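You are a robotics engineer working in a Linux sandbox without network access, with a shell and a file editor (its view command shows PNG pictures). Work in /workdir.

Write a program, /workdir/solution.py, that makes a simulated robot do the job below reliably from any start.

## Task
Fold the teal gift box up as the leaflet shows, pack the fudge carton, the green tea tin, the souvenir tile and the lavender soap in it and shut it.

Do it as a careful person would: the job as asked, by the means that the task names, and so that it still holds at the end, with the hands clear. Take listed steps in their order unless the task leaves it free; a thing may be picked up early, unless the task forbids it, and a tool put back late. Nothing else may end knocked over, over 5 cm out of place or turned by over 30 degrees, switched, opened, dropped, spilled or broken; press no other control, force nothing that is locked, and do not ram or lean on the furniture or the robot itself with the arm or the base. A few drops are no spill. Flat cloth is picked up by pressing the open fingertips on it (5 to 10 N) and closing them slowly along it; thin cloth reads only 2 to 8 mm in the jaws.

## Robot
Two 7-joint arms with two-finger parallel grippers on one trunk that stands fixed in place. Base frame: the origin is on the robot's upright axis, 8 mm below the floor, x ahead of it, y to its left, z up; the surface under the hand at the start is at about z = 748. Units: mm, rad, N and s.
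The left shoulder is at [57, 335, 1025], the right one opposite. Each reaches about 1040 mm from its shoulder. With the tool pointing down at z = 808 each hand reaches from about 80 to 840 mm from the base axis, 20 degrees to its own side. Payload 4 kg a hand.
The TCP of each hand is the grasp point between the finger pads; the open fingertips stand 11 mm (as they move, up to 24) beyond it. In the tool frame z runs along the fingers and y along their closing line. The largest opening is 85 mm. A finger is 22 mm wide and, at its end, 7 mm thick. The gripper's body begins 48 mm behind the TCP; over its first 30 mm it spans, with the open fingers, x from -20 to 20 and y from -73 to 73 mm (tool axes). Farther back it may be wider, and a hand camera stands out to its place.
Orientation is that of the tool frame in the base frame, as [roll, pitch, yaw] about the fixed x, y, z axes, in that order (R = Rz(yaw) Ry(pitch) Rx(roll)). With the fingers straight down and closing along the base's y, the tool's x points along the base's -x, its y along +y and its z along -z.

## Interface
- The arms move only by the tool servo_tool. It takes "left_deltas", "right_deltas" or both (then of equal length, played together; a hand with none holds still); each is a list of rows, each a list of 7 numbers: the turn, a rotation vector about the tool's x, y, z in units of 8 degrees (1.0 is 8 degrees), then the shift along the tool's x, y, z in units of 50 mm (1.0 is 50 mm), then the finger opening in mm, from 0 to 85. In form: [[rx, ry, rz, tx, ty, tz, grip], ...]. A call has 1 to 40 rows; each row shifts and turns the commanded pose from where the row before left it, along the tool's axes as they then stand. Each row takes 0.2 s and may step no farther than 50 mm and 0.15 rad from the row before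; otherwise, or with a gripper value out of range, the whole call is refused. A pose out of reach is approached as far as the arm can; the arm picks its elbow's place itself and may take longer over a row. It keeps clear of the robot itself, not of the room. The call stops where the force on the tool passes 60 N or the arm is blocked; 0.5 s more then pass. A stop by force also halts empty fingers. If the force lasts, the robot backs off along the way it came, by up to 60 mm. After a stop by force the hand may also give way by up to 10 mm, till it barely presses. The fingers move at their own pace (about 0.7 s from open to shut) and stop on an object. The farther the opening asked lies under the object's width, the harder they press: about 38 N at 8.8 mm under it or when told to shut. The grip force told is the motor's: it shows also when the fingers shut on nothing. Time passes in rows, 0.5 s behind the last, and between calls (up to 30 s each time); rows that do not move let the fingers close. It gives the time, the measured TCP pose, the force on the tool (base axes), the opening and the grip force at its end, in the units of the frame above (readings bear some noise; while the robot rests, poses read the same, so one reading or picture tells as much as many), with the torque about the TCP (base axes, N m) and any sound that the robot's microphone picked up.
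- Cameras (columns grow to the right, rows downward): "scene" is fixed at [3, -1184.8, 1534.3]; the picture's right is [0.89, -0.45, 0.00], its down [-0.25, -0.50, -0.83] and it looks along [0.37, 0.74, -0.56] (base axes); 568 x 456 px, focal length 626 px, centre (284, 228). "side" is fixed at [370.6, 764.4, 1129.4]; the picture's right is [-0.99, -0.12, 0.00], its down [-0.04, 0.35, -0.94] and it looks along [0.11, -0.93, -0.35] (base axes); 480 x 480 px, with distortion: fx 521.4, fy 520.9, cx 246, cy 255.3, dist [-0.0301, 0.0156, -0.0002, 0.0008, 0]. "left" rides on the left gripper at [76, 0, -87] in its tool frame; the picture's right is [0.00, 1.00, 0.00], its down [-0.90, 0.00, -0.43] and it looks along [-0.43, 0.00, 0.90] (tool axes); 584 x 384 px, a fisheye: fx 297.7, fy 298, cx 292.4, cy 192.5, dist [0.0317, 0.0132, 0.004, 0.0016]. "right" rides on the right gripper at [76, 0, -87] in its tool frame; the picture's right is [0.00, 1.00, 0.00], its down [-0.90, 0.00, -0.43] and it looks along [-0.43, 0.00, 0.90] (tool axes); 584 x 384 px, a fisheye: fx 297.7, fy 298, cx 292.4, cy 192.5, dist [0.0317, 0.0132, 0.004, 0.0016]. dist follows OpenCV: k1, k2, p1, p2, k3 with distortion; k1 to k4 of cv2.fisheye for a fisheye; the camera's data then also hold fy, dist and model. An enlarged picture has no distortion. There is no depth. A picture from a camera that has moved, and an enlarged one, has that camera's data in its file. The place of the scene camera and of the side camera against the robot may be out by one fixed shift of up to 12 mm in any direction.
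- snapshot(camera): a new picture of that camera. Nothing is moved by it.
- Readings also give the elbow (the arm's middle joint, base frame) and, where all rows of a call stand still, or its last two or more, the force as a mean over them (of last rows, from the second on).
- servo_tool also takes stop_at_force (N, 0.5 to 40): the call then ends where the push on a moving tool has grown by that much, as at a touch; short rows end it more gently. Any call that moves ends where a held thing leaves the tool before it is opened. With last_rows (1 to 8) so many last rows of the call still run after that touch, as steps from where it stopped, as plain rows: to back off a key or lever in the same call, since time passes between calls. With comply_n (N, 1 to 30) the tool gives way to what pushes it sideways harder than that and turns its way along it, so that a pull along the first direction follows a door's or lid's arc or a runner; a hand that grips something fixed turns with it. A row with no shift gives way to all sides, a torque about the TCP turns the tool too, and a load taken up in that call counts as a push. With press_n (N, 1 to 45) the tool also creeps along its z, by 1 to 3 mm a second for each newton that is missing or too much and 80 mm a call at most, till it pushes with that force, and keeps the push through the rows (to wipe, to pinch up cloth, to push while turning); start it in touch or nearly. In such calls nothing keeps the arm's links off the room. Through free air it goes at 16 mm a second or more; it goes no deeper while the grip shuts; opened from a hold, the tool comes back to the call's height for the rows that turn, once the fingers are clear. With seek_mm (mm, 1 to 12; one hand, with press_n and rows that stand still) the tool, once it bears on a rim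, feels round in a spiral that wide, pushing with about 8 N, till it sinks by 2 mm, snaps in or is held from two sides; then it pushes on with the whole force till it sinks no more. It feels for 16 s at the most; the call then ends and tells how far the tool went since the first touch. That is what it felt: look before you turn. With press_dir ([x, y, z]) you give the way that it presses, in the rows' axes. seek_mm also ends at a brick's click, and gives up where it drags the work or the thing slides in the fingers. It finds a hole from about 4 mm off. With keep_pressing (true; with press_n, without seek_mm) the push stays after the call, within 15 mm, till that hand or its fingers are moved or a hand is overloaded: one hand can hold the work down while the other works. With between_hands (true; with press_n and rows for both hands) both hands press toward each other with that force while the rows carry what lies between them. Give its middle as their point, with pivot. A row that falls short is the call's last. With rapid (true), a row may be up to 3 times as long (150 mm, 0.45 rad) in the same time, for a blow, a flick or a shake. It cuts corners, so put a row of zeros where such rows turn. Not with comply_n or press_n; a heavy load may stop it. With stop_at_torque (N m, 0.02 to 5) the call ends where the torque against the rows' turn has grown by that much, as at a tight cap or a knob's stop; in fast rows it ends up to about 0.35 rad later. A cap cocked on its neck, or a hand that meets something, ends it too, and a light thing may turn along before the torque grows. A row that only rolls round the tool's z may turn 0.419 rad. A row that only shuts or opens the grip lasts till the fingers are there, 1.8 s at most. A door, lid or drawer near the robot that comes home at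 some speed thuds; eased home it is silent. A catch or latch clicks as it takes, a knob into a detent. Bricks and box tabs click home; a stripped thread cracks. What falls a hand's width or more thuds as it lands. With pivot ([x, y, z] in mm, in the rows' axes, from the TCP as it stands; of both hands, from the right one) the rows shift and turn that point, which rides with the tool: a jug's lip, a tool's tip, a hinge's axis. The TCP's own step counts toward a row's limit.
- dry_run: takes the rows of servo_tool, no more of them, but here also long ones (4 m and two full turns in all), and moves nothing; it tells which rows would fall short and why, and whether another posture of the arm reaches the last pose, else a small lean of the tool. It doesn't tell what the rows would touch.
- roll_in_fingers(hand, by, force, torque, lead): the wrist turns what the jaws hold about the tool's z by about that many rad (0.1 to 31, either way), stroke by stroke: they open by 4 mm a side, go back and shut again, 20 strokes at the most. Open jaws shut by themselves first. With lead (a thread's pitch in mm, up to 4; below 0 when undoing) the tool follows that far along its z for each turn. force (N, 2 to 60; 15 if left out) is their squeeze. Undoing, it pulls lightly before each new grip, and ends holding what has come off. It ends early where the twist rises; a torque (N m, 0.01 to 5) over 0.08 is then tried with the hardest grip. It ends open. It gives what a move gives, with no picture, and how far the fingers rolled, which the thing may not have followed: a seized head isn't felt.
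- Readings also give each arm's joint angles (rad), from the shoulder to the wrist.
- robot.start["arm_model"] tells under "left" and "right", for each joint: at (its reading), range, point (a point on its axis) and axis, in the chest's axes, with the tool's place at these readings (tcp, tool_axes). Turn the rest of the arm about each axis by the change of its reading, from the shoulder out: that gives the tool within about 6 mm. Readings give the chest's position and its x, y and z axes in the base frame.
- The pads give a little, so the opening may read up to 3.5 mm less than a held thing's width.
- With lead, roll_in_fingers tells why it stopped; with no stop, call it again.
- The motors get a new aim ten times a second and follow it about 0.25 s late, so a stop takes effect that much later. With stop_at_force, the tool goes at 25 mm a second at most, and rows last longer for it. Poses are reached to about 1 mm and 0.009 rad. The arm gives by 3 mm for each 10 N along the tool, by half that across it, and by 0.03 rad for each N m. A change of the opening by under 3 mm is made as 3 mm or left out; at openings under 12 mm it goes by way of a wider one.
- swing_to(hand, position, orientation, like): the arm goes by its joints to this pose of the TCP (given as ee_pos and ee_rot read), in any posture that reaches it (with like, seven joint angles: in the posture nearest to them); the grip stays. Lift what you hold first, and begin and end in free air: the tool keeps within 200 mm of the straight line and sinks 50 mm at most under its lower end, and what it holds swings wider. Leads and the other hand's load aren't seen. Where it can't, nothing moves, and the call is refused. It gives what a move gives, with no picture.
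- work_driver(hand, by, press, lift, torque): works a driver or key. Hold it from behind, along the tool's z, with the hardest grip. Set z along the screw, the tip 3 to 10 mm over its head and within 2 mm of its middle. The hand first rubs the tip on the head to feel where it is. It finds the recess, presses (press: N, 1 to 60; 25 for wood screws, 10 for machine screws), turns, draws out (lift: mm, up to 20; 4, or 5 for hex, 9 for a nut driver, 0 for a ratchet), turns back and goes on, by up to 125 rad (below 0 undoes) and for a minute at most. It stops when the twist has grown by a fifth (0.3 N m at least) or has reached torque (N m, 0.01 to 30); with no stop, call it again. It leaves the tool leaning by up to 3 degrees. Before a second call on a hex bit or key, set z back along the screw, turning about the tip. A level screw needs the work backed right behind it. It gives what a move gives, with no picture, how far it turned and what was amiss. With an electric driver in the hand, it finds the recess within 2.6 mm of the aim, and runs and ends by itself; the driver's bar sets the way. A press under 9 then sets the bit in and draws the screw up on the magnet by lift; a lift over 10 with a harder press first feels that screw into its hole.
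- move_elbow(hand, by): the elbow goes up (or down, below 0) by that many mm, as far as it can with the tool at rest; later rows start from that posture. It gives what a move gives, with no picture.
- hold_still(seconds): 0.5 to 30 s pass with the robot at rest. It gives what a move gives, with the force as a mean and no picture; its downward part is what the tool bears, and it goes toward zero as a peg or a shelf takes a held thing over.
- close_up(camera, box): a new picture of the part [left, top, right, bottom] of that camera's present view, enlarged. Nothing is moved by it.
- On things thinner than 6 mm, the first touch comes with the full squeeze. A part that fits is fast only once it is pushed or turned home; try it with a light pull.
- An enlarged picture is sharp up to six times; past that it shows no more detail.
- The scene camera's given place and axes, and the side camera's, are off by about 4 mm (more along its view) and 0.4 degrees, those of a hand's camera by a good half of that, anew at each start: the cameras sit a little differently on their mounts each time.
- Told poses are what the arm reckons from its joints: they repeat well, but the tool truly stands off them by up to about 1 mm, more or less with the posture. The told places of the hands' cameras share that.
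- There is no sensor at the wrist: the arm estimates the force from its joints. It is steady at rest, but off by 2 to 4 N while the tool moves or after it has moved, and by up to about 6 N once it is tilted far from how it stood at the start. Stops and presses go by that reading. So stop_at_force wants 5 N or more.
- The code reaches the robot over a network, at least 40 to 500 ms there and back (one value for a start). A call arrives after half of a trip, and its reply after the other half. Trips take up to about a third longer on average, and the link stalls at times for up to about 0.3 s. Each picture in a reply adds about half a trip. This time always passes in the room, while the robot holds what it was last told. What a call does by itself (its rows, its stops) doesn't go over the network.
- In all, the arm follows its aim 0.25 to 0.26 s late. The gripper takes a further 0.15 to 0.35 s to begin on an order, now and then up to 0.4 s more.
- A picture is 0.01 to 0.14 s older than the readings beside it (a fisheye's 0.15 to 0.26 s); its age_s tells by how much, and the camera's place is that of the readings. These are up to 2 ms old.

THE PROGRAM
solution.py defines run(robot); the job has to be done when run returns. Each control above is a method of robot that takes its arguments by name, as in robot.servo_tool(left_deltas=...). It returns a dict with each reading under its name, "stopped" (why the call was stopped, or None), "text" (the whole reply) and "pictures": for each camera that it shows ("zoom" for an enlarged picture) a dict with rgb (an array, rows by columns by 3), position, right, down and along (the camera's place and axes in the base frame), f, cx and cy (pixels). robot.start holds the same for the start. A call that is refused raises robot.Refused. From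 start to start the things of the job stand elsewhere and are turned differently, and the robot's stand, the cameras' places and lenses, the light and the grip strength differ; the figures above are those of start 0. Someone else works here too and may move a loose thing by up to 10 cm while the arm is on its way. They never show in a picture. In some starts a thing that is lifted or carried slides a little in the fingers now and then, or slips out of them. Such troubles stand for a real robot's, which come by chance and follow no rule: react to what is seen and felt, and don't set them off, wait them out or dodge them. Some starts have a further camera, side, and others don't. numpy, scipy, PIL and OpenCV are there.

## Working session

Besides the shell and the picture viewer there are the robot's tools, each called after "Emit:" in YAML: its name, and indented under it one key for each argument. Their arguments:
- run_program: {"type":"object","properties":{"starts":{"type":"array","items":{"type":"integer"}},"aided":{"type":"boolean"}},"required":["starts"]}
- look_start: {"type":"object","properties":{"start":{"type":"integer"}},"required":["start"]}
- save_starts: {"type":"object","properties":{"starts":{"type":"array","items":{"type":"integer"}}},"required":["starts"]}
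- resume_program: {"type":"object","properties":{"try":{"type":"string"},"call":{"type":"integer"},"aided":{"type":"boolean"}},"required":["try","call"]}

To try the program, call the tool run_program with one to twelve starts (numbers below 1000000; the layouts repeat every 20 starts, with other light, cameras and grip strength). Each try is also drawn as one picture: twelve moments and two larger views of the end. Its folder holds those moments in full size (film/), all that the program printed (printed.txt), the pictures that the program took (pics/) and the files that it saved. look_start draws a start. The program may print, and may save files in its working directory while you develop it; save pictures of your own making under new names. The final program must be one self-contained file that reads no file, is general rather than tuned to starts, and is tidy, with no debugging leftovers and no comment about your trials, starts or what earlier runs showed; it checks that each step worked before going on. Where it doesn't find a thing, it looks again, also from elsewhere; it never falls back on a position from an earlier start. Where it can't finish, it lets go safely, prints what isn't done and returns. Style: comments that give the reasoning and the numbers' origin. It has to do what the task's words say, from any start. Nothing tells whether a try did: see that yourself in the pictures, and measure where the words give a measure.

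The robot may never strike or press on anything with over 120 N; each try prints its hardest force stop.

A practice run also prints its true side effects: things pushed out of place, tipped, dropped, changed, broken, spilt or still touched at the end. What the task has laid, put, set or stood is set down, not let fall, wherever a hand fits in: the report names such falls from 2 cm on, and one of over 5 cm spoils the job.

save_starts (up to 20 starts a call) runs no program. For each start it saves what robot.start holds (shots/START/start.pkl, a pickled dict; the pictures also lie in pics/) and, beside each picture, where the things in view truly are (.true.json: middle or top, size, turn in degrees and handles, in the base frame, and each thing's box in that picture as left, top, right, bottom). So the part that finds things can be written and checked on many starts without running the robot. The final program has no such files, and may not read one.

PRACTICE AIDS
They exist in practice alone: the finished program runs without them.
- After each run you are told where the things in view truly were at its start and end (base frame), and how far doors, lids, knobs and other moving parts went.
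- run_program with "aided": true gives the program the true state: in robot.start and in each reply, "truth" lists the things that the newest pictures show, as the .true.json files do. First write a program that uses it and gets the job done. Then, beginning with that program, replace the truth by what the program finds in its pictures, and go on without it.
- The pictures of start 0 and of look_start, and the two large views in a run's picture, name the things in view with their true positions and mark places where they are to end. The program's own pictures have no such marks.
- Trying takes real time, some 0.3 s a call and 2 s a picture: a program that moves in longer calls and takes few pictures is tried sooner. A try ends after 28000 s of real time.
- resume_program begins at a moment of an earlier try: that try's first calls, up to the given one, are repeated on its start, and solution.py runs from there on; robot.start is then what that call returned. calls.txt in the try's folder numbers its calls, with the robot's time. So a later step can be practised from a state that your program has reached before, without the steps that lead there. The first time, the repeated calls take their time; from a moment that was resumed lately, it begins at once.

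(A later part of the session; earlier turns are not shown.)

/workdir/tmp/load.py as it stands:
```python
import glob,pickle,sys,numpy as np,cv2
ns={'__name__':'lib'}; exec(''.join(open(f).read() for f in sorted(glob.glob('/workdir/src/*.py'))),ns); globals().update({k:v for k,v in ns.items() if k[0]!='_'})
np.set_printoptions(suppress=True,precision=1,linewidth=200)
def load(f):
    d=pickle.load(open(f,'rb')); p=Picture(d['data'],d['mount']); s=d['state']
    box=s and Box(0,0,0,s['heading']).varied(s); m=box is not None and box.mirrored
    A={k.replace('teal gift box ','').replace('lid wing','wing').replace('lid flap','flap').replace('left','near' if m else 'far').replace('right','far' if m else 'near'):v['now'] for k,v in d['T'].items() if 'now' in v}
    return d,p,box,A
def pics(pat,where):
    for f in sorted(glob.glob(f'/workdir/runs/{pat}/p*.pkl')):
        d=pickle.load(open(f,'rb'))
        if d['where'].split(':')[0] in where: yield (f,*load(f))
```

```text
truly, parts that move: teal gift box left back ear turns from 90 (shut) to 0 (open) degrees: 0 at the start, -27.9 to 143.9 on the way, 89.5 at the end; teal gift box right front ear turns from 90 (shut) to 0 (open) degrees: -0 at the start, -27.9 to 142.5 on the way, 89.6 at the end; teal gift box left lid wing turns from 90 (shut) to 0 (open) degrees: 0 at the start, 0 to 161.1 on the way, 95.1 at the end; teal gift box back wall turns from 90 (shut) to 0 (open) degrees: -0 at the start, -0 to 90.5 on the way, 87.9 at the end; teal gift box lid turns from 90 (shut) to 0 (open) degrees: 0 at the start, -1.2 to 93.2 on the way, 93.2 at the end; teal gift box left side turns from 90 (shut) to 0 (open) degrees: -0 at the start, -0 to 146.8 on the way, 89.4 at the end; teal gift box inner wall turns from 90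 (shut) to 0 (open) degrees: -0 at the start, -3.1 to 109.4 on the way, 95.5 at the end; teal gift box wall top turns from 90 (shut) to 0 (open) degrees: -0 at the start, -0 to 97.7 on the way, 83.7 at the end

start 132: the program ran to its end; ended at 692 s after 279 calls; force stops 0; side effects: none; picture: runs/031_start132/film.png
truly, at the start (base frame, mm): teal gift box middle [474.0, -175.0, 738.0], turned 2.0 degrees; fudge carton middle [409.0, 312.0, 746.0], turned -58.0 degrees; teal gift box inside top [474.0, -173.0, 739.0], turned 2.0 degrees; green tea tin middle [503.0, 257.0, 747.0], turned 42.0 degrees; souvenir tile middle [705.0, 146.0, 744.0], turned -58.0 degrees; lavender soap middle [308.0, -404.0, 746.0], turned 135.0 degrees; teal gift box lid flap middle [460.0, 153.0, 738.0], turned to 0.0 degrees (shut 90.0, open 0.0); teal gift box lid middle [464.0, 49.0, 738.0], turned to 0.0 degrees (shut 90.0, open 0.0); teal gift box right lid wing middle [573.0, 57.0, 738.0], turned to 0.0 degrees (shut 90.0, open 0.0); teal gift box right side middle [593.0, -169.0, 738.0], turned to 0.0 degrees (shut 90.0, open 0.0); teal gift box front wall middle [479.0, -289.0, 738.0], turned to -0.0 degrees (shut 90.0, open 0.0); gift box leaflet middle [734.0, -167.0, 869.0], turned -91.0 degrees; teal gift box wall top middle [480.0, -320.0, 738.0], turned to -0.0 degrees (shut 90.0, open 0.0); teal gift box right front ear middle [598.0, -282.0, 738.0], turned to -0.0 degrees (shut 90.0, open 0.0); teal gift box back wall middle [469.0, -60.0, 738.0], turned to -0.0 degrees (shut 90.0, open 0.0); teal gift box left side middle [355.0, -180.0, 738.0], turned to 0.0 degrees (shut 90.0, open 0.0)
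truly, at the end (base frame, mm): teal gift box middle [431.0, -47.0, 738.0], turned -4.0 degrees; fudge carton middle [392.0, -69.0, 749.0], turned -95.0 degrees; teal gift box inside top [431.0, -45.0, 739.0], turned -4.0 degrees; green tea tin middle [460.0, -84.0, 750.0], turned -16.0 degrees; souvenir tile middle [403.0, 4.0, 747.0], turned -95.0 degrees; lavender soap middle [469.0, -16.0, 749.0], turned -95.0 degrees; teal gift box wall top middle [425.0, -130.0, 793.0], turned to 84.6 degrees (shut 90.0, open 0.0); teal gift box front wall middle [425.0, -133.0, 765.0], turned to 89.5 degrees (shut 90.0, open 0.0); teal gift box right front ear middle [487.0, -134.0, 766.0], turned to 89.6 degrees (shut 90.0, open 0.0); teal gift box inner wall middle [425.0, -126.0, 766.0], turned to 94.6 degrees (shut 90.0, open 0.0); teal gift box lid flap middle [426.0, -122.0, 768.0], turned to 87.0 degrees (shut 90.0, open 0.0); teal gift box left front ear middle [363.0, -125.0, 766.0], turned to 89.6 degrees (shut 90.0, open 0.0); gift box leaflet middle [734.0, -176.0, 869.0], turned -90.0 degrees; teal gift box lid middle [432.0, -40.0, 792.0], turned to 92.8 degrees (shut 90.0, open 0.0); teal gift box back wall middle [438.0, 41.0, 765.0], turned to 87.8 degrees (shut 90.0, open 0.0); teal gift box right lid wing middle [515.0, -49.0, 771.0], turned to 97.8 degrees (shut 90.0, open 0.0)
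truly, parts that move: teal gift box lid flap turns from 90 (shut) to 0 (open) degrees: 0 at the start, -1.4 to 113.6 on the way, 87 at the end; teal gift box lid turns from 90 (shut) to 0 (open) degrees: 0 at the start, -1.2 to 92.8 on the way, 92.8 at the end; teal gift box right lid wing turns from 90 (shut) to 0 (open) degrees: 0 at the start, 0 to 165.4 on the way, 97.8 at the end; teal gift box right side turns from 90 (shut) to 0 (open) degrees: 0 at the start, 0 to 148.5 on the way, 89.4 at the end; teal gift box front wall turns from 90 (shut) to 0 (open) degrees: -0 at the start, -0 to 90.6 on the way, 89.5 at the end; teal gift box wall top turns from 90 (shut) to 0 (open) degrees: -0 at the start, -0 to 98.4 on the way, 84.6 at the end; teal gift box right front ear turns from 90 (shut) to 0 (open) degrees: -0 at the start, -34.6 to 143.4 on the way, 89.6 at the end; teal gift box back wall turns from 90 (shut) to 0 (open) degrees: -0 at the start, -0 to 90.5 on the way, 87.8 at the end

start 130: the program ran to its end; ended at 633 s after 271 calls; force stops 0; side effects: none; picture: runs/031_start130/film.png
truly, at the start (base frame, mm): teal gift box middle [472.0, 142.0, 740.0], turned -176.0 degrees; fudge carton middle [545.0, 396.0, 748.0], turned -164.0 degrees; teal gift box inside top [472.0, 141.0, 741.0], turned -176.0 degrees; green tea tin middle [381.0, 403.0, 749.0], turned -12.0 degrees; souvenir tile middle [698.0, 368.0, 746.0], turned -12.0 degrees; lavender soap middle [510.0, -394.0, 748.0], turned 87.0 degrees; teal gift box right back ear middle [361.0, 21.0, 740.0], turned to 0.0 degrees (shut 90.0, open 0.0); teal gift box right lid wing middle [380.0, -92.0, 740.0], turned to 0.0 degrees (shut 90.0, open 0.0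); teal gift box inner wall middle [459.0, 317.0, 740.0], turned to -0.0 degrees (shut 90.0, open 0.0); teal gift box wall top middle [461.0, 287.0, 740.0], turned to -0.0 degrees (shut 90.0, open 0.0); teal gift box back wall middle [480.0, 28.0, 740.0], turned to -0.0 degrees (shut 90.0, open 0.0); teal gift box lid middle [488.0, -80.0, 740.0], turned to 0.0 degrees (shut 90.0, open 0.0); teal gift box front wall middle [464.0, 256.0, 740.0], turned to -0.0 degrees (shut 90.0, open 0.0); teal gift box left front ear middle [582.0, 263.0, 740.0], turned to -0.0 degrees (shut 90.0, open 0.0); teal gift box right side middle [353.0, 134.0, 740.0], turned to 0.0 degrees (shut 90.0, open 0.0); teal gift box lid flap middle [496.0, -185.0, 740.0], turned to 0.0 degrees (shut 90.0, open 0.0)
truly, at the end (base frame, mm): teal gift box middle [413.0, 34.0, 740.0], turned -176.0 degrees; fudge carton middle [374.0, 55.0, 751.0], turned 94.0 degrees; teal gift box inside top [413.0, 33.0, 741.0], turned -176.0 degrees; green tea tin middle [443.0, 69.0, 752.0], turned -72.0 degrees; souvenir tile middle [385.0, -17.0, 749.0], turned -86.0 degrees; lavender soap middle [450.0, 3.0, 751.0], turned 94.0 degrees; teal gift box wall top middle [407.0, 118.0, 795.0], turned to 85.4 degrees (shut 90.0, open 0.0); teal gift box front wall middle [406.0, 121.0, 767.0], turned to 89.5 degrees (shut 90.0, open 0.0); teal gift box left front ear middle [469.0, 122.0, 768.0], turned to 89.6 degrees (shut 90.0, open 0.0); teal gift box inner wall middle [407.0, 114.0, 768.0], turned to 93.8 degrees (shut 90.0, open 0.0); teal gift box lid flap middle [407.0, 109.0, 768.0], turned to 86.4 degrees (shut 90.0, open 0.0); teal gift box right front ear middle [345.0, 113.0, 767.0], turned to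 89.6 degrees (shut 90.0, open 0.0); teal gift box back wall middle [419.0, -53.0, 767.0], turned to 87.8 degrees (shut 90.0, open 0.0); teal gift box right back ear middle [357.0, -54.0, 767.0], turned to 89.5 degrees (shut 90.0, open 0.0); teal gift box lid middle [413.0, 27.0, 793.0], turned to 93.4 degrees (shut 90.0, open 0.0); teal gift box left back ear middle [481.0, -44.0, 768.0], turned to 89.6 degrees (shut 90.0, open 0.0)
truly, parts that move: teal gift box right back ear turns from 90 (shut) to 0 (open) degrees: 0 at the start, -33.8 to 145.9 on the way, 89.5 at the end; teal gift box right lid wing turns from 90 (shut) to 0 (open) degrees: 0 at the start, 0 to 158.3 on the way, 93.4 at the end; teal gift box inner wall turns from 90 (shut) to 0 (open) degrees: -0 at the start, -3.4 to 109.3 on the way, 93.8 at the end; teal gift box wall top turns from 90 (shut) to 0 (open) degrees: -0 at the start, -0 to 98.4 on the way, 85.4 at the end; teal gift box back wall turns from 90 (shut) to 0 (open) degrees: -0 at the start, -0 to 90.5 on the way, 87.8 at the end; teal gift box lid turns from 90 (shut) to 0 (open) degrees: 0 at the start, -1.2 to 93.4 on the way, 93.4 at the end; teal gift box front wall turns from 90 (shut) to 0 (open) degrees: -0 at the start, -0 to 90.5 on the way, 89.5 at the end; teal gift box left front ear turns from 90 (shut) to 0 (open) degrees: -0 at the start, -33.2 to 144.2 on the way, 89.6 at the end

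start 124: the program ran to its end; ended at 252 s after 106 calls; force stops 0; side effects: gr box is still touched; picture: runs/031_start124/film.png
truly, at the start (base frame, mm): teal gift box middle [549.0, 108.0, 745.0], turned 162.0 degrees; fudge carton middle [406.0, 390.0, 753.0], turned 155.0 degrees; teal gift box inside top [548.0, 107.0, 746.0], turned 162.0 degrees; green tea tin middle [692.0, 314.0, 754.0], turned 50.0 degrees; souvenir tile middle [679.0, 450.0, 751.0], turned 108.0 degrees; lavender soap middle [597.0, -300.0, 753.0], turned -178.0 degrees; teal gift box right back ear middle [401.0, 39.0, 745.0], turned to 0.0 degrees (shut 90.0, open 0.0); teal gift box right lid wing middle [375.0, -73.0, 745.0], turned to 0.0 degrees (shut 90.0, open 0.0); teal gift box back wall middle [513.0, 0.0, 745.0], turned to -0.0 degrees (shut 90.0, open 0.0); teal gift box lid middle [479.0, -104.0, 745.0], turned to 0.0 degrees (shut 90.0, open 0.0); teal gift box right side middle [436.0, 146.0, 745.0], turned to 0.0 degrees (shut 90.0, open 0.0); teal gift box lid flap middle [446.0, -203.0, 745.0], turned to 0.0 degrees (shut 90.0, open 0.0); teal gift box left lid wing middle [581.0, -141.0, 745.0], turned to 0.0 degrees (shut 90.0, open 0.0); teal gift box left back ear middle [627.0, -36.0, 745.0], turned to 0.0 degrees (shut 90.0, open 0.0); teal gift box right front ear middle [471.0, 252.0, 745.0], turned to -0.0 degrees (shut 90.0, open 0.0); teal gift box inner wall middle [604.0, 275.0, 745.0], turned to -0.0 degrees (shut 90.0, open 0.0)
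truly, at the end (base frame, mm): teal gift box middle [570.0, 100.0, 745.0], turned 178.0 degrees; fudge carton middle [406.0, 390.0, 753.0], turned 155.0 degrees; teal gift box inside top [570.0, 98.0, 746.0], turned 178.0 degrees; green tea tin middle [565.0, 429.0, 754.0], turned 51.0 degrees; souvenir tile middle [679.0, 450.0, 751.0], turned 108.0 degrees; lavender soap middle [597.0, -300.0, 753.0], turned -178.0 degrees; teal gift box back wall middle [566.0, -14.0, 745.0], turned to 0.0 degrees (shut 90.0, open 0.0); teal gift box right side middle [453.0, 104.0, 755.0], turned to 20.6 degrees (shut 90.0, open 0.0); teal gift box right back ear middle [449.0, -9.0, 755.0], turned to 0.1 degrees (shut 90.0, open 0.0); teal gift box left side middle [664.0, 97.0, 773.0], turned to 85.8 degrees (shut 90.0, open 0.0); teal gift box left back ear middle [666.0, -15.0, 772.0], turned to -12.4 degrees (shut 90.0, open 0.0); teal gift box front wall middle [574.0, 214.0, 745.0], turned to 0.1 degrees (shut 90.0, open 0.0); teal gift box left front ear middle [673.0, 209.0, 772.0], turned to -12.3 degrees (shut 90.0, open 0.0); teal gift box wall top middle [575.0, 245.0, 745.0], turned to -0.0 degrees (shut 90.0, open 0.0); teal gift box inner wall middle [576.0, 276.0, 745.0], turned to -0.0 degrees (shut 90.0, open 0.0); teal gift box right front ear middle [456.0, 216.0, 755.0], turned to 0.1 degrees (shut 90.0, open 0.0)
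truly, parts that move: teal gift box right back ear turns from 90 (shut) to 0 (open) degrees: 0 at the start, 0 to 0.1 on the way, 0.1 at the end; teal gift box right lid wing turns from 90 (shut) to 0 (open) degrees: 0 at the start, 0 to 0 on the way, 0 at the end; teal gift box back wall turns from 90 (shut) to 0 (open) degrees: -0 at the start, -0 to -0 on the way, 0 at the end; teal gift box lid turns from 90 (shut) to 0 (open) degrees: 0 at the start, -0.1 to 0 on the way, -0 at the end; teal gift box right side turns from 90 (shut) to 0 (open) degrees: 0 at the start, 0 to 44.2 on the way, 20.6 at the end; teal gift box lid flap turns from 90 (shut) to 0 (open) degrees: 0 at the start, 0 to 0 on the way, 0 at the end; teal gift box left lid wing turns from 90 (shut) to 0 (open) degrees: 0 at the start, 0 to 0 on the way, 0 at the end; teal gift box left back ear turns from 90 (shut) to 0 (open) degrees: 0 at the start, -27.9 to 0 on the way, -12.4 at the end

start 125: the program ran to its end; ended at 623 s after 293 calls; force stops 0; side effects: none; picture: runs/031_start125/film.png
truly, at the start (base frame, mm): teal gift box middle [638.0, 63.0, 743.0], turned 166.0 degrees; fudge carton middle [548.0, 337.0, 751.0], turned 169.0 degrees; teal gift box inside top [638.0, 61.0, 744.0], turned 166.0 degrees; green tea tin middle [824.0, 244.0, 752.0], turned 151.0 degrees; souvenir tile middle [464.0, 245.0, 749.0], turned 33.0 degrees; lavender soap middle [701.0, -334.0, 751.0], turned -48.0 degrees; teal gift box right front ear middle [549.0, 200.0, 743.0], turned to -0.0 degrees (shut 90.0, open 0.0); teal gift box right lid wing middle [479.0, -132.0, 743.0], turned to 0.0 degrees (shut 90.0, open 0.0); teal gift box right back ear middle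 [496.0, -18.0, 743.0], turned to 0.0 degrees (shut 90.0, open 0.0); teal gift box right side middle [523.0, 91.0, 743.0], turned to 0.0 degrees (shut 90.0, open 0.0); teal gift box lid middle [586.0, -154.0, 743.0], turned to 0.0 degrees (shut 90.0, open 0.0); teal gift box inner wall middle [680.0, 233.0, 743.0], turned to -0.0 degrees (shut 90.0, open 0.0); teal gift box wall top middle [673.0, 204.0, 743.0], turned to -0.0 degrees (shut 90.0, open 0.0); teal gift box lid flap middle [561.0, -256.0, 743.0], turned to 0.0 degrees (shut 90.0, open 0.0); teal gift box front wall middle [665.0, 174.0, 743.0], turned to -0.0 degrees (shut 90.0, open 0.0); teal gift box back wall middle [611.0, -48.0, 743.0], turned to -0.0 degrees (shut 90.0, open 0.0)
truly, at the end (base frame, mm): teal gift box middle [501.0, 93.0, 743.0], turned -176.0 degrees; fudge carton middle [462.0, 114.0, 754.0], turned 93.0 degrees; teal gift box inside top [501.0, 91.0, 744.0], turned -176.0 degrees; green tea tin middle [530.0, 128.0, 755.0], turned 93.0 degrees; souvenir tile middle [472.0, 42.0, 752.0], turned 4.0 degrees; lavender soap middle [539.0, 61.0, 754.0], turned 94.0 degrees; teal gift box wall top middle [496.0, 176.0, 799.0], turned to 81.5 degrees (shut 90.0, open 0.0); teal gift box right front ear middle [433.0, 172.0, 771.0], turned to 89.6 degrees (shut 90.0, open 0.0); teal gift box front wall middle [496.0, 180.0, 771.0], turned to 89.5 degrees (shut 90.0, open 0.0); teal gift box inner wall middle [496.0, 173.0, 772.0], turned to 97.7 degrees (shut 90.0, open 0.0); teal gift box lid flap middle [496.0, 168.0, 772.0], turned to 86.6 degrees (shut 90.0, open 0.0); teal gift box left front ear middle [558.0, 180.0, 771.0], turned to 89.6 degrees (shut 90.0, open 0.0); teal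 gift box lid middle [501.0, 86.0, 797.0], turned to 93.2 degrees (shut 90.0, open 0.0); teal gift box right lid wing middle [416.0, 84.0, 775.0], turned to 93.6 degrees (shut 90.0, open 0.0); teal gift box right side middle [409.0, 87.0, 771.0], turned to 89.4 degrees (shut 90.0, open 0.0); teal gift box left lid wing middle [585.0, 94.0, 775.0], turned to 96.8 degrees (shut 90.0, open 0.0)
truly, parts that move: teal gift box right front ear turns from 90 (shut) to 0 (open) degrees: -0 at the start, -28.9 to 145.3 on the way, 89.6 at the end; teal gift box right lid wing turns from 90 (shut) to 0 (open) degrees: 0 at the start, 0 to 159 on the way, 93.6 at the end; teal gift box right back ear turns from 90 (shut) to 0 (open) degrees: 0 at the start, -28.8 to 144.4 on the way, 89.8 at the end; teal gift box right side turns from 90 (shut) to 0 (open) degrees: 0 at the start, -0.4 to 147.2 on the way, 89.4 at the end; teal gift box lid turns from 90 (shut) to 0 (open) degrees: 0 at the start, -1.1 to 93.2 on the way, 93.2 at the end; teal gift box inner wall turns from 90 (shut) to 0 (open) degrees: -0 at the start, -3.5 to 107.1 on the way, 97.7 at the end; teal gift box wall top turns from 90 (shut) to 0 (open) degrees: -0 at the start, -0 to 98.3 on the way, 81.5 at the end; teal gift box lid flap turns from 90 (shut) to 0 (open) degrees: 0 at the start, -1.2 to 109.7 on the way, 86.6 at the end

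start 131: the program ran to its end; ended at 634 s after 290 calls; force stops 0; side effects: none; picture: runs/031_start131/film.png
truly, at the start (base frame, mm): teal gift box middle [467.0, 40.0, 746.0], turned -178.0 degrees; fudge carton middle [498.0, 310.0, 754.0], turned -111.0 degrees; teal gift box inside top [467.0, 38.0, 747.0], turned -178.0 degrees; green tea tin middle [289.0, 285.0, 755.0], turned -66.0 degrees; souvenir tile middle [628.0, 226.0, 752.0], turned 78.0 degrees; lavender soap middle [474.0, -396.0, 754.0], turned 43.0 degrees; teal gift box left back ear middle [591.0, -68.0, 746.0], turned to 0.0 degrees (shut 90.0, open 0.0); teal gift box back wall middle [472.0, -75.0, 746.0], turned to -0.0 degrees (shut 90.0, open 0.0); teal gift box left lid wing middle [585.0, -183.0, 746.0], turned to 0.0 degrees (shut 90.0, open 0.0); teal gift box lid middle [476.0, -184.0, 746.0], turned to 0.0 degrees (shut 90.0, open 0.0); gift box leaflet middle [763.0, -110.0, 877.0], turned -84.0 degrees; teal gift box inner wall middle [460.0, 215.0, 746.0], turned to -0.0 degrees (shut 90.0, open 0.0); teal gift box wall top middle [461.0, 185.0, 746.0], turned to -0.0 degrees (shut 90.0, open 0.0); teal gift box left front ear middle [581.0, 157.0, 746.0], turned to -0.0 degrees (shut 90.0, open 0.0); teal gift box left side middle [586.0, 44.0, 746.0], turned to 0.0 degrees (shut 90.0, open 0.0); teal gift box front wall middle [462.0, 154.0, 746.0], turned to -0.0 degrees (shut 90.0, open 0.0)
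truly, at the end (base frame, mm): teal gift box middle [447.0, 45.0, 746.0], turned 180.0 degrees; fudge carton middle [411.0, 66.0, 757.0], turned -91.0 degrees; teal gift box inside top [447.0, 43.0, 747.0], turned 180.0 degrees; green tea tin middle [478.0, 77.0, 758.0], turned -122.0 degrees; souvenir tile middle [414.0, -5.0, 755.0], turned -1.0 degrees; lavender soap middle [482.0, 11.0, 757.0], turned 90.0 degrees; teal gift box wall top middle [447.0, 128.0, 801.0], turned to 84.2 degrees (shut 90.0, open 0.0); teal gift box front wall middle [447.0, 132.0, 774.0], turned to 89.5 degrees (shut 90.0, open 0.0); teal gift box inner wall middle [447.0, 124.0, 775.0], turned to 95.0 degrees (shut 90.0, open 0.0); teal gift box right front ear middle [385.0, 129.0, 774.0], turned to 89.6 degrees (shut 90.0, open 0.0); teal gift box lid flap middle [447.0, 120.0, 776.0], turned to 86.8 degrees (shut 90.0, open 0.0); teal gift box left front ear middle [510.0, 128.0, 774.0], turned to 89.6 degrees (shut 90.0, open 0.0); teal gift box lid middle [447.0, 38.0, 800.0], turned to 93.0 degrees (shut 90.0, open 0.0); teal gift box back wall middle [446.0, -43.0, 774.0], turned to 87.8 degrees (shut 90.0, open 0.0); teal gift box right lid wing middle [361.0, 41.0, 778.0], turned to 92.9 degrees (shut 90.0, open 0.0); teal gift box right side middle [355.0, 45.0, 774.0], turned to 89.4 degrees (shut 90.0, open 0.0)
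truly, parts that move: teal gift box left back ear turns from 90 (shut) to 0 (open) degrees: 0 at the start, -31.8 to 142.2 on the way, 89.7 at the end; teal gift box back wall turns from 90 (shut) to 0 (open) degrees: -0 at the start, -0 to 90.5 on the way, 87.8 at the end; teal gift box left lid wing turns from 90 (shut) to 0 (open) degrees: 0 at the start, 0 to 164.9 on the way, 97.3 at the end; teal gift box lid turns from 90 (shut) to 0 (open) degrees: 0 at the start, -1.1 to 93 on the way, 93 at the end; teal gift box inner wall turns from 90 (shut) to 0 (open) degrees: -0 at the start, -3.4 to 108.9 on the way, 95 at the end; teal gift box wall top turns from 90 (shut) to 0 (open) degrees: -0 at the start, -0 to 98 on the way, 84.2 at the end; teal gift box left front ear turns from 90 (shut) to 0 (open) degrees: -0 at the start, -31.9 to 143.5 on the way, 89.6 at the end; teal gift box left side turns from 90 (shut) to 0 (open) degrees: 0 at the start, 0 to 147.9 on the way, 88.9 at the end

start 134: the program ran to its end; ended at 641 s after 268 calls; force stops 0; side effects: none; picture: runs/031_start134/film.png
truly, at the start (base frame, mm): teal gift box middle [502.0, 91.0, 733.0], turned -172.0 degrees; fudge carton middle [403.0, 400.0, 742.0], turned -157.0 degrees; teal gift box inside top [502.0, 89.0, 735.0], turned -172.0 degrees; green tea tin middle [716.0, 328.0, 742.0], turned 24.0 degrees; souvenir tile middle [363.0, 250.0, 740.0], turned 101.0 degrees; lavender soap middle [436.0, -417.0, 742.0], turned 169.0 degrees; teal gift box right back ear middle [400.0, -37.0, 733.0], turned to 0.0 degrees (shut 90.0, open 0.0); teal gift box right side middle [384.0, 74.0, 733.0], turned to 0.0 degrees (shut 90.0, open 0.0); teal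 gift box right lid wing middle [426.0, -149.0, 733.0], turned to 0.0 degrees (shut 90.0, open 0.0); teal gift box back wall middle [518.0, -22.0, 733.0], turned to -0.0 degrees (shut 90.0, open 0.0); teal gift box lid middle [533.0, -130.0, 733.0], turned to 0.0 degrees (shut 90.0, open 0.0); teal gift box right front ear middle [369.0, 186.0, 733.0], turned to -0.0 degrees (shut 90.0, open 0.0); teal gift box inner wall middle [478.0, 265.0, 733.0], turned to -0.0 degrees (shut 90.0, open 0.0); teal gift box front wall middle [486.0, 204.0, 733.0], turned to -0.0 degrees (shut 90.0, open 0.0); teal gift box left back ear middle [636.0, -4.0, 733.0], turned to 0.0 degrees (shut 90.0, open 0.0); teal gift box wall top middle [482.0, 235.0, 733.0], turned to -0.0 degrees (shut 90.0, open 0.0)
truly, at the end (base frame, mm): teal gift box middle [491.0, 69.0, 733.0], turned 179.0 degrees; fudge carton middle [455.0, 93.0, 745.0], turned 89.0 degrees; teal gift box inside top [491.0, 67.0, 735.0], turned 179.0 degrees; green tea tin middle [524.0, 100.0, 745.0], turned -136.0 degrees; souvenir tile middle [457.0, 19.0, 743.0], turned -1.0 degrees; lavender soap middle [524.0, 34.0, 745.0], turned -90.0 degrees; teal gift box wall top middle [492.0, 153.0, 789.0], turned to 81.6 degrees (shut 90.0, open 0.0); teal gift box right front ear middle [430.0, 153.0, 761.0], turned to 89.6 degrees (shut 90.0, open 0.0); teal gift box front wall middle [492.0, 156.0, 761.0], turned to 89.5 degrees (shut 90.0, open 0.0); teal gift box inner wall middle [492.0, 149.0, 762.0], turned to 97.5 degrees (shut 90.0, open 0.0); teal gift box lid flap middle [492.0, 144.0, 762.0], turned to 86.6 degrees (shut 90.0, open 0.0); teal gift box left front ear middle [555.0, 151.0, 761.0], turned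 to 89.6 degrees (shut 90.0, open 0.0); teal gift box lid middle [491.0, 62.0, 787.0], turned to 93.2 degrees (shut 90.0, open 0.0); teal gift box right lid wing middle [405.0, 66.0, 765.0], turned to 94.4 degrees (shut 90.0, open 0.0); teal gift box right side middle [399.0, 70.0, 761.0], turned to 89.4 degrees (shut 90.0, open 0.0); teal gift box left lid wing middle [576.0, 64.0, 765.0], turned to 94.9 degrees (shut 90.0, open 0.0)
truly, parts that move: teal gift box right back ear turns from 90 (shut) to 0 (open) degrees: 0 at the start, -27.9 to 143.3 on the way, 89.8 at the end; teal gift box right side turns from 90 (shut) to 0 (open) degrees: 0 at the start, 0 to 146.8 on the way, 89.4 at the end; teal gift box right lid wing turns from 90 (shut) to 0 (open) degrees: 0 at the start, 0 to 160.1 on the way, 94.4 at the end; teal gift box back wall turns from 90 (shut) to 0 (open) degrees: -0 at the start, -0.1 to 90.5 on the way, 87.8 at the end; teal gift box lid turns from 90 (shut) to 0 (open) degrees: 0 at the start, -1.2 to 93.2 on the way, 93.2 at the end; teal gift box right front ear turns from 90 (shut) to 0 (open) degrees: -0 at the start, -27.9 to 143.9 on the way, 89.6 at the end; teal gift box inner wall turns from 90 (shut) to 0 (open) degrees: -0 at the start, -3.4 to 104.7 on the way, 97.5 at the end; teal gift box front wall turns from 90 (shut) to 0 (open) degrees: -0 at the start, -0 to 90.5 on the way, 89.5 at the end

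start 122: the program ran to its end; ended at 736 s after 284 calls; force stops 0; side effects: none; picture: runs/031_start122/film.png
truly, at the start (base frame, mm): teal gift box middle [601.0, 192.0, 748.0], turned 160.0 degrees; fudge carton middle [510.0, 465.0, 757.0], turned 54.0 degrees; teal gift box inside top [601.0, 190.0, 750.0], turned 160.0 degrees; green tea tin middle [740.0, 444.0, 757.0], turned 133.0 degrees; souvenir tile middle [461.0, 359.0, 755.0], turned 177.0 degrees; lavender soap middle [674.0, -229.0, 757.0], turned -112.0 degrees; teal gift box right lid wing middle [422.0, 16.0, 748.0], turned to 0.0 degrees (shut 90.0, open 0.0); teal gift box right front ear middle [528.0, 338.0, 748.0], turned to -0.0 degrees (shut 90.0, open 0.0); teal gift box right back ear middle [451.0, 127.0, 748.0], turned to 0.0 degrees (shut 90.0, open 0.0); teal gift box lid middle [525.0, -18.0, 748.0], turned to 0.0 degrees (shut 90.0, open 0.0); teal gift box lid flap middle [489.0, -116.0, 748.0], turned to 0.0 degrees (shut 90.0, open 0.0); teal gift box right side middle [490.0, 233.0, 748.0], turned to 0.0 degrees (shut 90.0, open 0.0); teal gift box back wall middle [562.0, 84.0, 748.0], turned to -0.0 degrees (shut 90.0, open 0.0); teal gift box inner wall middle [662.0, 357.0, 748.0], turned to -0.0 degrees (shut 90.0, open 0.0); teal gift box wall top middle [651.0, 328.0, 748.0], turned to -0.0 degrees (shut 90.0, open 0.0); teal gift box front wall middle [641.0, 299.0, 748.0], turned to -0.0 degrees (shut 90.0, open 0.0)
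truly, at the end (base frame, mm): teal gift box middle [501.0, 93.0, 748.0], turned -176.0 degrees; fudge carton middle [463.0, 112.0, 760.0], turned -86.0 degrees; teal gift box inside top [501.0, 91.0, 750.0], turned -176.0 degrees; green tea tin middle [530.0, 128.0, 760.0], turned 79.0 degrees; souvenir tile middle [471.0, 41.0, 758.0], turned 94.0 degrees; lavender soap middle [539.0, 62.0, 760.0], turned -86.0 degrees; teal gift box wall top middle [495.0, 176.0, 804.0], turned to 83.7 degrees (shut 90.0, open 0.0); teal gift box right front ear middle [433.0, 172.0, 776.0], turned to 89.6 degrees (shut 90.0, open 0.0); teal gift box front wall middle [495.0, 180.0, 776.0], turned to 89.5 degrees (shut 90.0, open 0.0); teal gift box inner wall middle [495.0, 172.0, 777.0], turned to 95.5 degrees (shut 90.0, open 0.0); teal gift box lid flap middle [496.0, 168.0, 777.0], turned to 86.5 degrees (shut 90.0, open 0.0); teal gift box left front ear middle [557.0, 180.0, 776.0], turned to 89.6 degrees (shut 90.0, open 0.0); teal gift box lid middle [501.0, 86.0, 801.0], turned to 93.4 degrees (shut 90.0, open 0.0); teal gift box right lid wing middle [416.0, 83.0, 780.0], turned to 93.5 degrees (shut 90.0, open 0.0); teal gift box right side middle [409.0, 87.0, 776.0], turned to 89.5 degrees (shut 90.0, open 0.0); teal gift box left lid wing middle [585.0, 95.0, 780.0], turned to 96.8 degrees (shut 90.0, open 0.0)
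truly, parts that move: teal gift box right lid wing turns from 90 (shut) to 0 (open) degrees: 0 at the start, 0 to 158.3 on the way, 93.5 at the end; teal gift box right front ear turns from 90 (shut) to 0 (open) degrees: -0 at the start, -27.9 to 150.3 on the way, 89.6 at the end; teal gift box right back ear turns from 90 (shut) to 0 (open) degrees: 0 at the start, -27.9 to 144.6 on the way, 89.7 at the end; teal gift box lid turns from 90 (shut) to 0 (open) degrees: 0 at the start, -1.2 to 93.4 on the way, 93.4 at the end; teal gift box lid flap turns from 90 (shut) to 0 (open) degrees: 0 at the start, -1.4 to 111.9 on the way, 86.5 at the end; teal gift box right side turns from 90 (shut) to 0 (open) degrees: 0 at the start, 0 to 146.9 on the way, 89.5 at the end; teal gift box back wall turns from 90 (shut) to 0 (open) degrees: -0 at the start, -0 to 90.5 on the way, 87.8 at the end; teal gift box inner wall turns from 90 (shut) to 0 (open) degrees: -0 at the start, -3.5 to 109.6 on the way, 95.5 at the end

start 129: the program ran to its end; ended at 624 s after 285 calls; force stops 0; side effects: none; picture: runs/031_start129/film.png
truly, at the start (base frame, mm): teal gift box middle [638.0, 119.0, 746.0], turned 170.0 degrees; fudge carton middle [517.0, 436.0, 755.0], turned -65.0 degrees; teal gift box inside top [638.0, 118.0, 748.0], turned 170.0 degrees; green tea tin middle [655.0, 425.0, 755.0], turned 34.0 degrees; souvenir tile middle [815.0, 270.0, 753.0], turned 108.0 degrees; lavender soap middle [576.0, -307.0, 755.0], turned -3.0 degrees; teal gift box right lid wing middle [491.0, -84.0, 746.0], turned to 0.0 degrees (shut 90.0, open 0.0); teal gift box right back ear middle [501.0, 30.0, 746.0], turned to 0.0 degrees (shut 90.0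, open 0.0); teal gift box right front ear middle [542.0, 252.0, 746.0], turned to -0.0 degrees (shut 90.0, open 0.0); teal gift box lid middle [598.0, -100.0, 746.0], turned to 0.0 degrees (shut 90.0, open 0.0); teal gift box back wall middle [618.0, 7.0, 746.0], turned to -0.0 degrees (shut 90.0, open 0.0); teal gift box right side middle [521.0, 141.0, 746.0], turned to 0.0 degrees (shut 90.0, open 0.0); teal gift box lid flap middle [579.0, -203.0, 746.0], turned to 0.0 degrees (shut 90.0, open 0.0); teal gift box inner wall middle [670.0, 292.0, 746.0], turned to -0.0 degrees (shut 90.0, open 0.0); teal gift box wall top middle [665.0, 262.0, 746.0], turned to -0.0 degrees (shut 90.0, open 0.0); teal gift box front wall middle [659.0, 232.0, 746.0], turned to -0.0 degrees (shut 90.0, open 0.0)
truly, at the end (base frame, mm): teal gift box middle [530.0, 125.0, 746.0], turned -172.0 degrees; fudge carton middle [491.0, 144.0, 758.0], turned -82.0 degrees; teal gift box inside top [530.0, 124.0, 748.0], turned -172.0 degrees; green tea tin middle [558.0, 163.0, 758.0], turned -22.0 degrees; souvenir tile middle [505.0, 73.0, 756.0], turned 8.0 degrees; lavender soap middle [571.0, 98.0, 758.0], turned 97.0 degrees; teal gift box wall top middle [518.0, 208.0, 802.0], turned to 84.2 degrees (shut 90.0, open 0.0); teal gift box right front ear middle [457.0, 200.0, 774.0], turned to 89.6 degrees (shut 90.0, open 0.0); teal gift box front wall middle [518.0, 211.0, 774.0], turned to 89.5 degrees (shut 90.0, open 0.0); teal gift box inner wall middle [519.0, 204.0, 775.0], turned to 95.0 degrees (shut 90.0, open 0.0); teal gift box lid flap middle [520.0, 200.0, 776.0], turned to 86.9 degrees (shut 90.0, open 0.0); teal gift box left front ear middle [580.0, 217.0, 774.0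], turned to 89.6 degrees (shut 90.0, open 0.0); teal gift box lid middle [531.0, 118.0, 800.0], turned to 92.9 degrees (shut 90.0, open 0.0); teal gift box right lid wing middle [445.0, 110.0, 779.0], turned to 93.6 degrees (shut 90.0, open 0.0); teal gift box right side middle [439.0, 113.0, 774.0], turned to 89.6 degrees (shut 90.0, open 0.0); teal gift box left lid wing middle [614.0, 133.0, 779.0], turned to 95.7 degrees (shut 90.0, open 0.0)
truly, parts that move: teal gift box right lid wing turns from 90 (shut) to 0 (open) degrees: 0 at the start, 0 to 158.9 on the way, 93.6 at the end; teal gift box right back ear turns from 90 (shut) to 0 (open) degrees: 0 at the start, -68.2 to 145.4 on the way, 89.5 at the end; teal gift box right front ear turns from 90 (shut) to 0 (open) degrees: -0 at the start, -68.2 to 151.2 on the way, 89.6 at the end; teal gift box lid turns from 90 (shut) to 0 (open) degrees: 0 at the start, -1.1 to 92.9 on the way, 92.9 at the end; teal gift box back wall turns from 90 (shut) to 0 (open) degrees: -0 at the start, -0 to 90.5 on the way, 87.8 at the end; teal gift box right side turns from 90 (shut) to 0 (open) degrees: 0 at the start, 0 to 157.8 on the way, 89.6 at the end; teal gift box lid flap turns from 90 (shut) to 0 (open) degrees: 0 at the start, -1.3 to 112.2 on the way, 86.9 at the end; teal gift box inner wall turns from 90 (shut) to 0 (open) degrees: -0 at the start, -3.6 to 109.1 on the way, 95 at the end

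start 121: the program ran to its end; ended at 51 s after 36 calls; force stops 0; side effects: none; picture: runs/031_start121/film.png
truly, at the start (base frame, mm): teal gift box middle [506.0, 10.0, 743.0], turned -32.0 degrees; fudge carton middle [444.0, 251.0, 752.0], turned -154.0 degrees; teal gift box inside top [506.0, 12.0, 745.0], turned -32.0 degrees; green tea tin middle [638.0, 411.0, 752.0], turned -131.0 degrees; souvenir tile middle [729.0, 382.0, 750.0], turned -27.0 degrees; lavender soap middle [514.0, -341.0, 752.0], turned -43.0 degrees; teal gift box right front ear middle [546.0, -148.0, 743.0], turned to -0.0 degrees (shut 90.0, open 0.0); teal gift box right side middle [606.0, -53.0, 743.0], turned to 0.0 degrees (shut 90.0, open 0.0); teal gift box front wall middle [445.0, -86.0, 743.0], turned to -0.0 degrees (shut 90.0, open 0.0); teal gift box wall top middle [428.0, -113.0, 743.0], turned to -0.0 degrees (shut 90.0, open 0.0); teal gift box inner wall middle [412.0, -138.0, 743.0], turned to -0.0 degrees (shut 90.0, open 0.0); teal gift box right back ear middle [666.0, 42.0, 743.0], turned to 0.0 degrees (shut 90.0, open 0.0); teal gift box left front ear middle [345.0, -22.0, 743.0], turned to -0.0 degrees (shut 90.0, open 0.0); teal gift box back wall middle [566.0, 107.0, 743.0], turned to -0.0 degrees (shut 90.0, open 0.0); teal gift box left side middle [405.0, 74.0, 743.0], turned to 0.0 degrees (shut 90.0, open 0.0); teal gift box left lid wing middle [535.0, 260.0, 743.0], turned to 0.0 degrees (shut 90.0, open 0.0)
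truly, at the end (base frame, mm): teal gift box middle [506.0, 10.0, 743.0], turned -32.0 degrees; fudge carton middle [444.0, 251.0, 752.0], turned -154.0 degrees; teal gift box inside top [506.0, 12.0, 745.0], turned -32.0 degrees; green tea tin middle [638.0, 411.0, 752.0], turned -131.0 degrees; souvenir tile middle [729.0, 382.0, 750.0], turned -27.0 degrees; lavender soap middle [514.0, -341.0, 752.0], turned -43.0 degrees; teal gift box left back ear middle [465.0, 169.0, 743.0], turned to 0.0 degrees (shut 90.0, open 0.0); teal gift box left lid wing middle [535.0, 260.0, 743.0], turned to 0.0 degrees (shut 90.0, open 0.0); teal gift box left side middle [405.0, 74.0, 743.0], turned to 0.0 degrees (shut 90.0, open 0.0); teal gift box lid middle [624.0, 199.0, 743.0], turned to 0.0 degrees (shut 90.0, open 0.0); teal gift box back wall middle [566.0, 107.0, 743.0], turned to -0.0 degrees (shut 90.0, open 0.0); teal gift box lid flap middle [680.0, 288.0, 743.0], turned to 0.0 degrees (shut 90.0, open 0.0); teal gift box left front ear middle [345.0, -22.0, 743.0], turned to -0.0 degrees (shut 90.0, open 0.0); teal gift box right lid wing middle [718.0, 145.0, 743.0], turned to 0.0 degrees (shut 90.0, open 0.0); teal gift box right back ear middle [666.0, 42.0, 743.0], turned to 0.0 degrees (shut 90.0, open 0.0); teal gift box front wall middle [445.0, -86.0, 743.0], turned to -0.0 degrees (shut 90.0, open 0.0)
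truly, parts that move: teal gift box right front ear turns from 90 (shut) to 0 (open) degrees: -0 at the start, -0 to -0 on the way, -0 at the end; teal gift box right side turns from 90 (shut) to 0 (open) degrees: 0 at the start, 0 to 0 on the way, 0 at the end; teal gift box front wall turns from 90 (shut) to 0 (open) degrees: -0 at the start, -0 to -0 on the way, -0 at the end; teal gift box wall top turns from 90 (shut) to 0 (open) degrees: -0 at the start, -0 to -0 on the way, -0 at the end; teal gift box inner wall turns from 90 (shut) to 0 (open) degrees: -0 at the start, -0 to -0 on the way, -0 at the end; teal gift box right back ear turns from 90 (shut) to 0 (open) degrees: 0 at the start, 0 to 0 on the way, 0 at the end; teal gift box left front ear turns from 90 (shut) to 0 (open) degrees: -0 at the start, -0 to -0 on the way, -0 at the end; teal gift box back wall turns from 90 (shut) to 0 (open) degrees: -0 at the start, -0 to -0 on the way, -0 at the end
```

```bash
cd /workdir && cp -r src src_031
cut -c1-140 runs/031_start121/log.txt | sed -n '1,24p;$p' | sed 's/| true.*//' ; tail -2 runs/031_start121/log.txt | head -1; sed -n '/== STEP 2/,$p' runs/031_start124/log.txt | cut -c1-170 | sed -n '19,52p'
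```

```text
== STEP 0 finding the blank and the gifts after call 0 t=0
  FIT #8 survey:861 n=552 x=505.6 y=10.5 h=57.9 z=740.0 true(-1,-0,2 0.1°)  [ 0.2  1.8  0.4  0.3 -0.1  0.2] [-3.   1.9  1.2 -0.   0.1  0.1]
  SEE fudge carton r380 0.51 [ 515.  -208.9  740. ] true [-71.  459.9   2. ]
  SEE fudge carton r380 0.86 [445. 252. 740.] true [-1. -1.  2.]
  SEE green tea tin r380 0.90 [637.3 410.6 740. ] true [0.7 0.4 2. ]
  SEE souvenir tile r380 0.58 [294.3  72.  740. ] true [434.7 310.    2. ]
  SEE souvenir tile r380 0.97 [728.9 381.5 740. ] true [0.1 0.5 2. ]
  SEE lavender soap r380 0.96 [ 514.3 -342.   740. ] true [-0.3  1.   2. ]
== STEP 1 laying the blank ready after call 8 t=12
#9 20s stand_by:1335 r -143,-370,300 g0,1,0 F1,-1,3 w85.1/0 
#10 22s take:1287 l 180,173,136 g1,0,0 F1,1,2 w85.1/0 
  SEE fudge carton r130 0.84 [444.6 251.8 740. ] true [-0.6 -0.8  2. ]
#12 25s take:1293 l 180,172,46 g0,0,0 F0,1,3 w85.1/0 
  SEE fudge carton r30 0.00 [452.3 247.  740. ] true 0.0
#14 27s take:1287 l 179,172,136 g-1,0,0 F0,0,0 w85.1/0 
  SEE fudge carton r130 0.86 [444.5 252.  740. ] true [-0.5 -1.   2. ]
#16 29s take:1293 l 180,172,46 g0,0,0 F1,2,2 w85.1/0 
  SEE fudge carton r30 0.37 [452.6 247.2 740. ] true [-8.6  3.8  2. ]
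#18 32s take:1287 l 179,172,136 g0,0,0 F0,0,1 w85.1/0 
  SEE fudge carton r130 0.85 [444.6 251.8 740. ] true [-0.6 -0.8  2. ]
#20 34s take:1293 l 180,172,46 g0,0,0 F0,0,2 w85.1/0 
  SEE fudge carton r30 0.36 [452.3 247.1 740. ] true [-8.3  3.9  2. ]
#22 37s take:1287 l 180,172,135 g0,0,-1 F0,1,1 w85.1/0 
  SEE fudge carton r130 0.85 [444.8 251.5 740. ] true [-0.8 -0.5  2. ]
 [0.239, 0.583, 0.065, 2.023, -0.072, 0.538, -0.578] [-0.044, 0.166, 0.112, 1.662, -0.021, 1.318, 0.159]
FAILED laying the blank ready the fudge carton cannot be picked up
#51 112s pry_side:1003 l -166,0,31 g0,0,1 F-1,1,-3 w0.0/29 r 21,34,9 g-4,-4,17 F2,0,27 w41.2/4 | fs=29 true(3,-1,0 1.0°)
#52 118s overfold_side:1014 l -77,0,36 g-2,0,3 F-6,0,-2 w0.0/27 r 21,33,9 g-2,-4,17 F5,1,28 w41.2/5 | fs=125 true(3,-1,0 1.0°)
#53 119s overfold_side:1015 l -68,1,27 g-5,0,12 F-6,-1,12 w0.0/27 | fbe=-14 ffe=-14 fs=142 true(3,-1,0 1.0°)
#55 130s overfold_side:1017 l -123,0,81 g0,0,1 F-2,0,-1 w0.0/30 r 21,33,9 g-5,-4,17 F2,-1,28 w41.2/5 | fbe=-12 ffe=-12 fs=86 true(3,-1,0 1.0°)
#56 132s fold_sides:969 l 23,-120,157 g0,0,1 F-1,0,-2 w85.1/0 | true(3,-1,0 1.0°)
  FIT #57 fold_sides:969 n=125 x=506.3 y=104.0 h=-83.7 fs=86.5 true(-1,0,-0 -0.3°) 
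  FIT #57 fold_sides:969 n=125 x=506.3 y=104.0 h=-83.7 fs=86.5 true(-1,0,-0 -0.3°) 
#58 134s release_base:958 r 18,36,39 g-1,1,1 F-1,1,0 w50.4/0 | true(-1,2,0 -0.3°)
#59 140s hold_base:946 l 1,-120,156 g-1,0,1 F-2,2,-3 w85.1/0 | true(-1,2,0 -0.3°)
#60 141s hold_base:947 r -25,36,18 g0,1,0 F1,0,0 w40.5/0 | true(-1,2,0 -0.3°)
#61 143s hold_base:948 r -27,35,10 g-2,0,17 F7,6,27 w42.1/5 | true(-1,2,0 -0.3°)
#62 144s hold_base:949 l 2,-120,156 g0,0,1 F-2,1,-3 w85.1/0 | true(-1,2,0 -0.3°)
  FIT #63 hold_base:949 n=127 x=507.9 y=102.1 h=-83.8 true(-0,0,-0 -0.2°) 
  FIT #63 hold_base:949 n=127 x=507.9 y=102.1 h=-83.8 true(-0,0,-0 -0.2°) 
#64 147s pry_side:996 l 165,0,10 g-1,0,0 F-2,2,-1 w0.0/21 | true(0,0,0 -0.2°)
#65 150s pry_side:997 l 150,-1,0 g11,0,3 F21,-2,12 w0.0/27 r -23,34,9 g-12,1,17 F-6,1,21 w42.1/6 | true(-7,1,0 -0.2°)
#66 154s pry_side:999 l 144,-2,17 g9,-2,-2 F13,-3,-2 w0.0/27 | ns=17 true(-10,1,0 -1.2°)
#67 156s pry_side:1002 l 126,0,36 g0,-1,1 F-2,0,-2 w0.0/21 | ns=2 true(-10,1,0 -1.2°)
#68 158s pry_side:1003 l 166,0,30 g-1,0,0 F-2,0,0 w0.0/21 r -27,33,9 g-3,0,17 F5,5,27 w42.1/6 | true(-10,1,0 -1.2°)
#69 164s overfold_side:1014 l 74,0,34 g-1,0,1 F-1,0,-2 w0.0/21 r -27,33,9 g-5,0,17 F2,4,27 w42.1/5 | true(-10,1,0 -1.2°)
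#70 166s overfold_side:1015 l 63,0,16 g0,0,1 F-3,0,-3 w0.0/21 | true(-10,1,0 -1.2°)
#72 177s overfold_side:1017 l 122,-1,82 g-1,-1,2 F-2,0,-1 w0.0/21 r -27,33,9 g-3,0,17 F3,4,27 w42.1/6 | true(-10,1,0 -1.2°)
#73 179s fold_sides:969 l -23,-120,156 g0,0,1 F-1,0,-3 w85.1/0 | true(-10,0,0 -1.2°)
  FIT #74 fold_sides:969 n=112 x=518.0 y=102.9 h=-85.1 ns=39.2 true(0,-0,-0 0.1°) 
  FIT #74 fold_sides:969 n=110 x=518.0 y=102.9 h=-85.1 ns=39.2 true(-0,-0,-0 0.1°) 
#75 182s pry_side:996 l 165,0,11 g-1,0,1 F-2,1,-1 w0.0/29 | true(0,0,0 0.1°)
#76 184s pry_side:997 l 148,0,0 g12,0,3 F20,-4,10 w0.0/27 r -12,34,9 g-12,1,17 F-9,2,21 w42.1/6 | true(-10,2,0 -0.9°)
#77 188s pry_side:999 l 141,-2,18 g8,-2,-1 F13,-2,-2 w0.0/27 | ns=20 true(-13,2,0 -1.9°)
#78 190s pry_side:1002 l 130,-1,37 g6,-1,2 F11,-3,4 w0.0/27 | ns=44 true(-13,2,0 -1.9°)
#79 191s pry_side:1003 l 166,1,31 g-1,0,1 F-2,1,-2 w0.0/30 r -16,33,9 g-2,1,16 F6,6,28 w42.1/6 | ns=17 true(-13,2,0 -1.9°)
#80 196s overfold_side:1014 l 74,0,35 g0,0,2 F-1,-1,-2 w0.0/30 r -16,33,9 g-4,1,16 F4,5,27 w42.1/6 | true(-13,1,0 -1.9°)
#81 198s overfold_side:1015 l 62,1,17 g0,0,1 F-1,-1,-1 w0.0/29 | true(-13,1,0 -1.9°)
#83 209s overfold_side:1017 l 121,1,83 g-1,0,3 F-1,0,-3 w0.0/30 r -17,32,9 g-2,0,16 F5,6,27 w42.3/6 | true(-14,1,0 -1.9°)
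#84 212s fold_sides:969 l -23,-120,157 g0,0,1 F-2,1,-2 w85.1/0 | true(-14,1,0 -1.9°)
```

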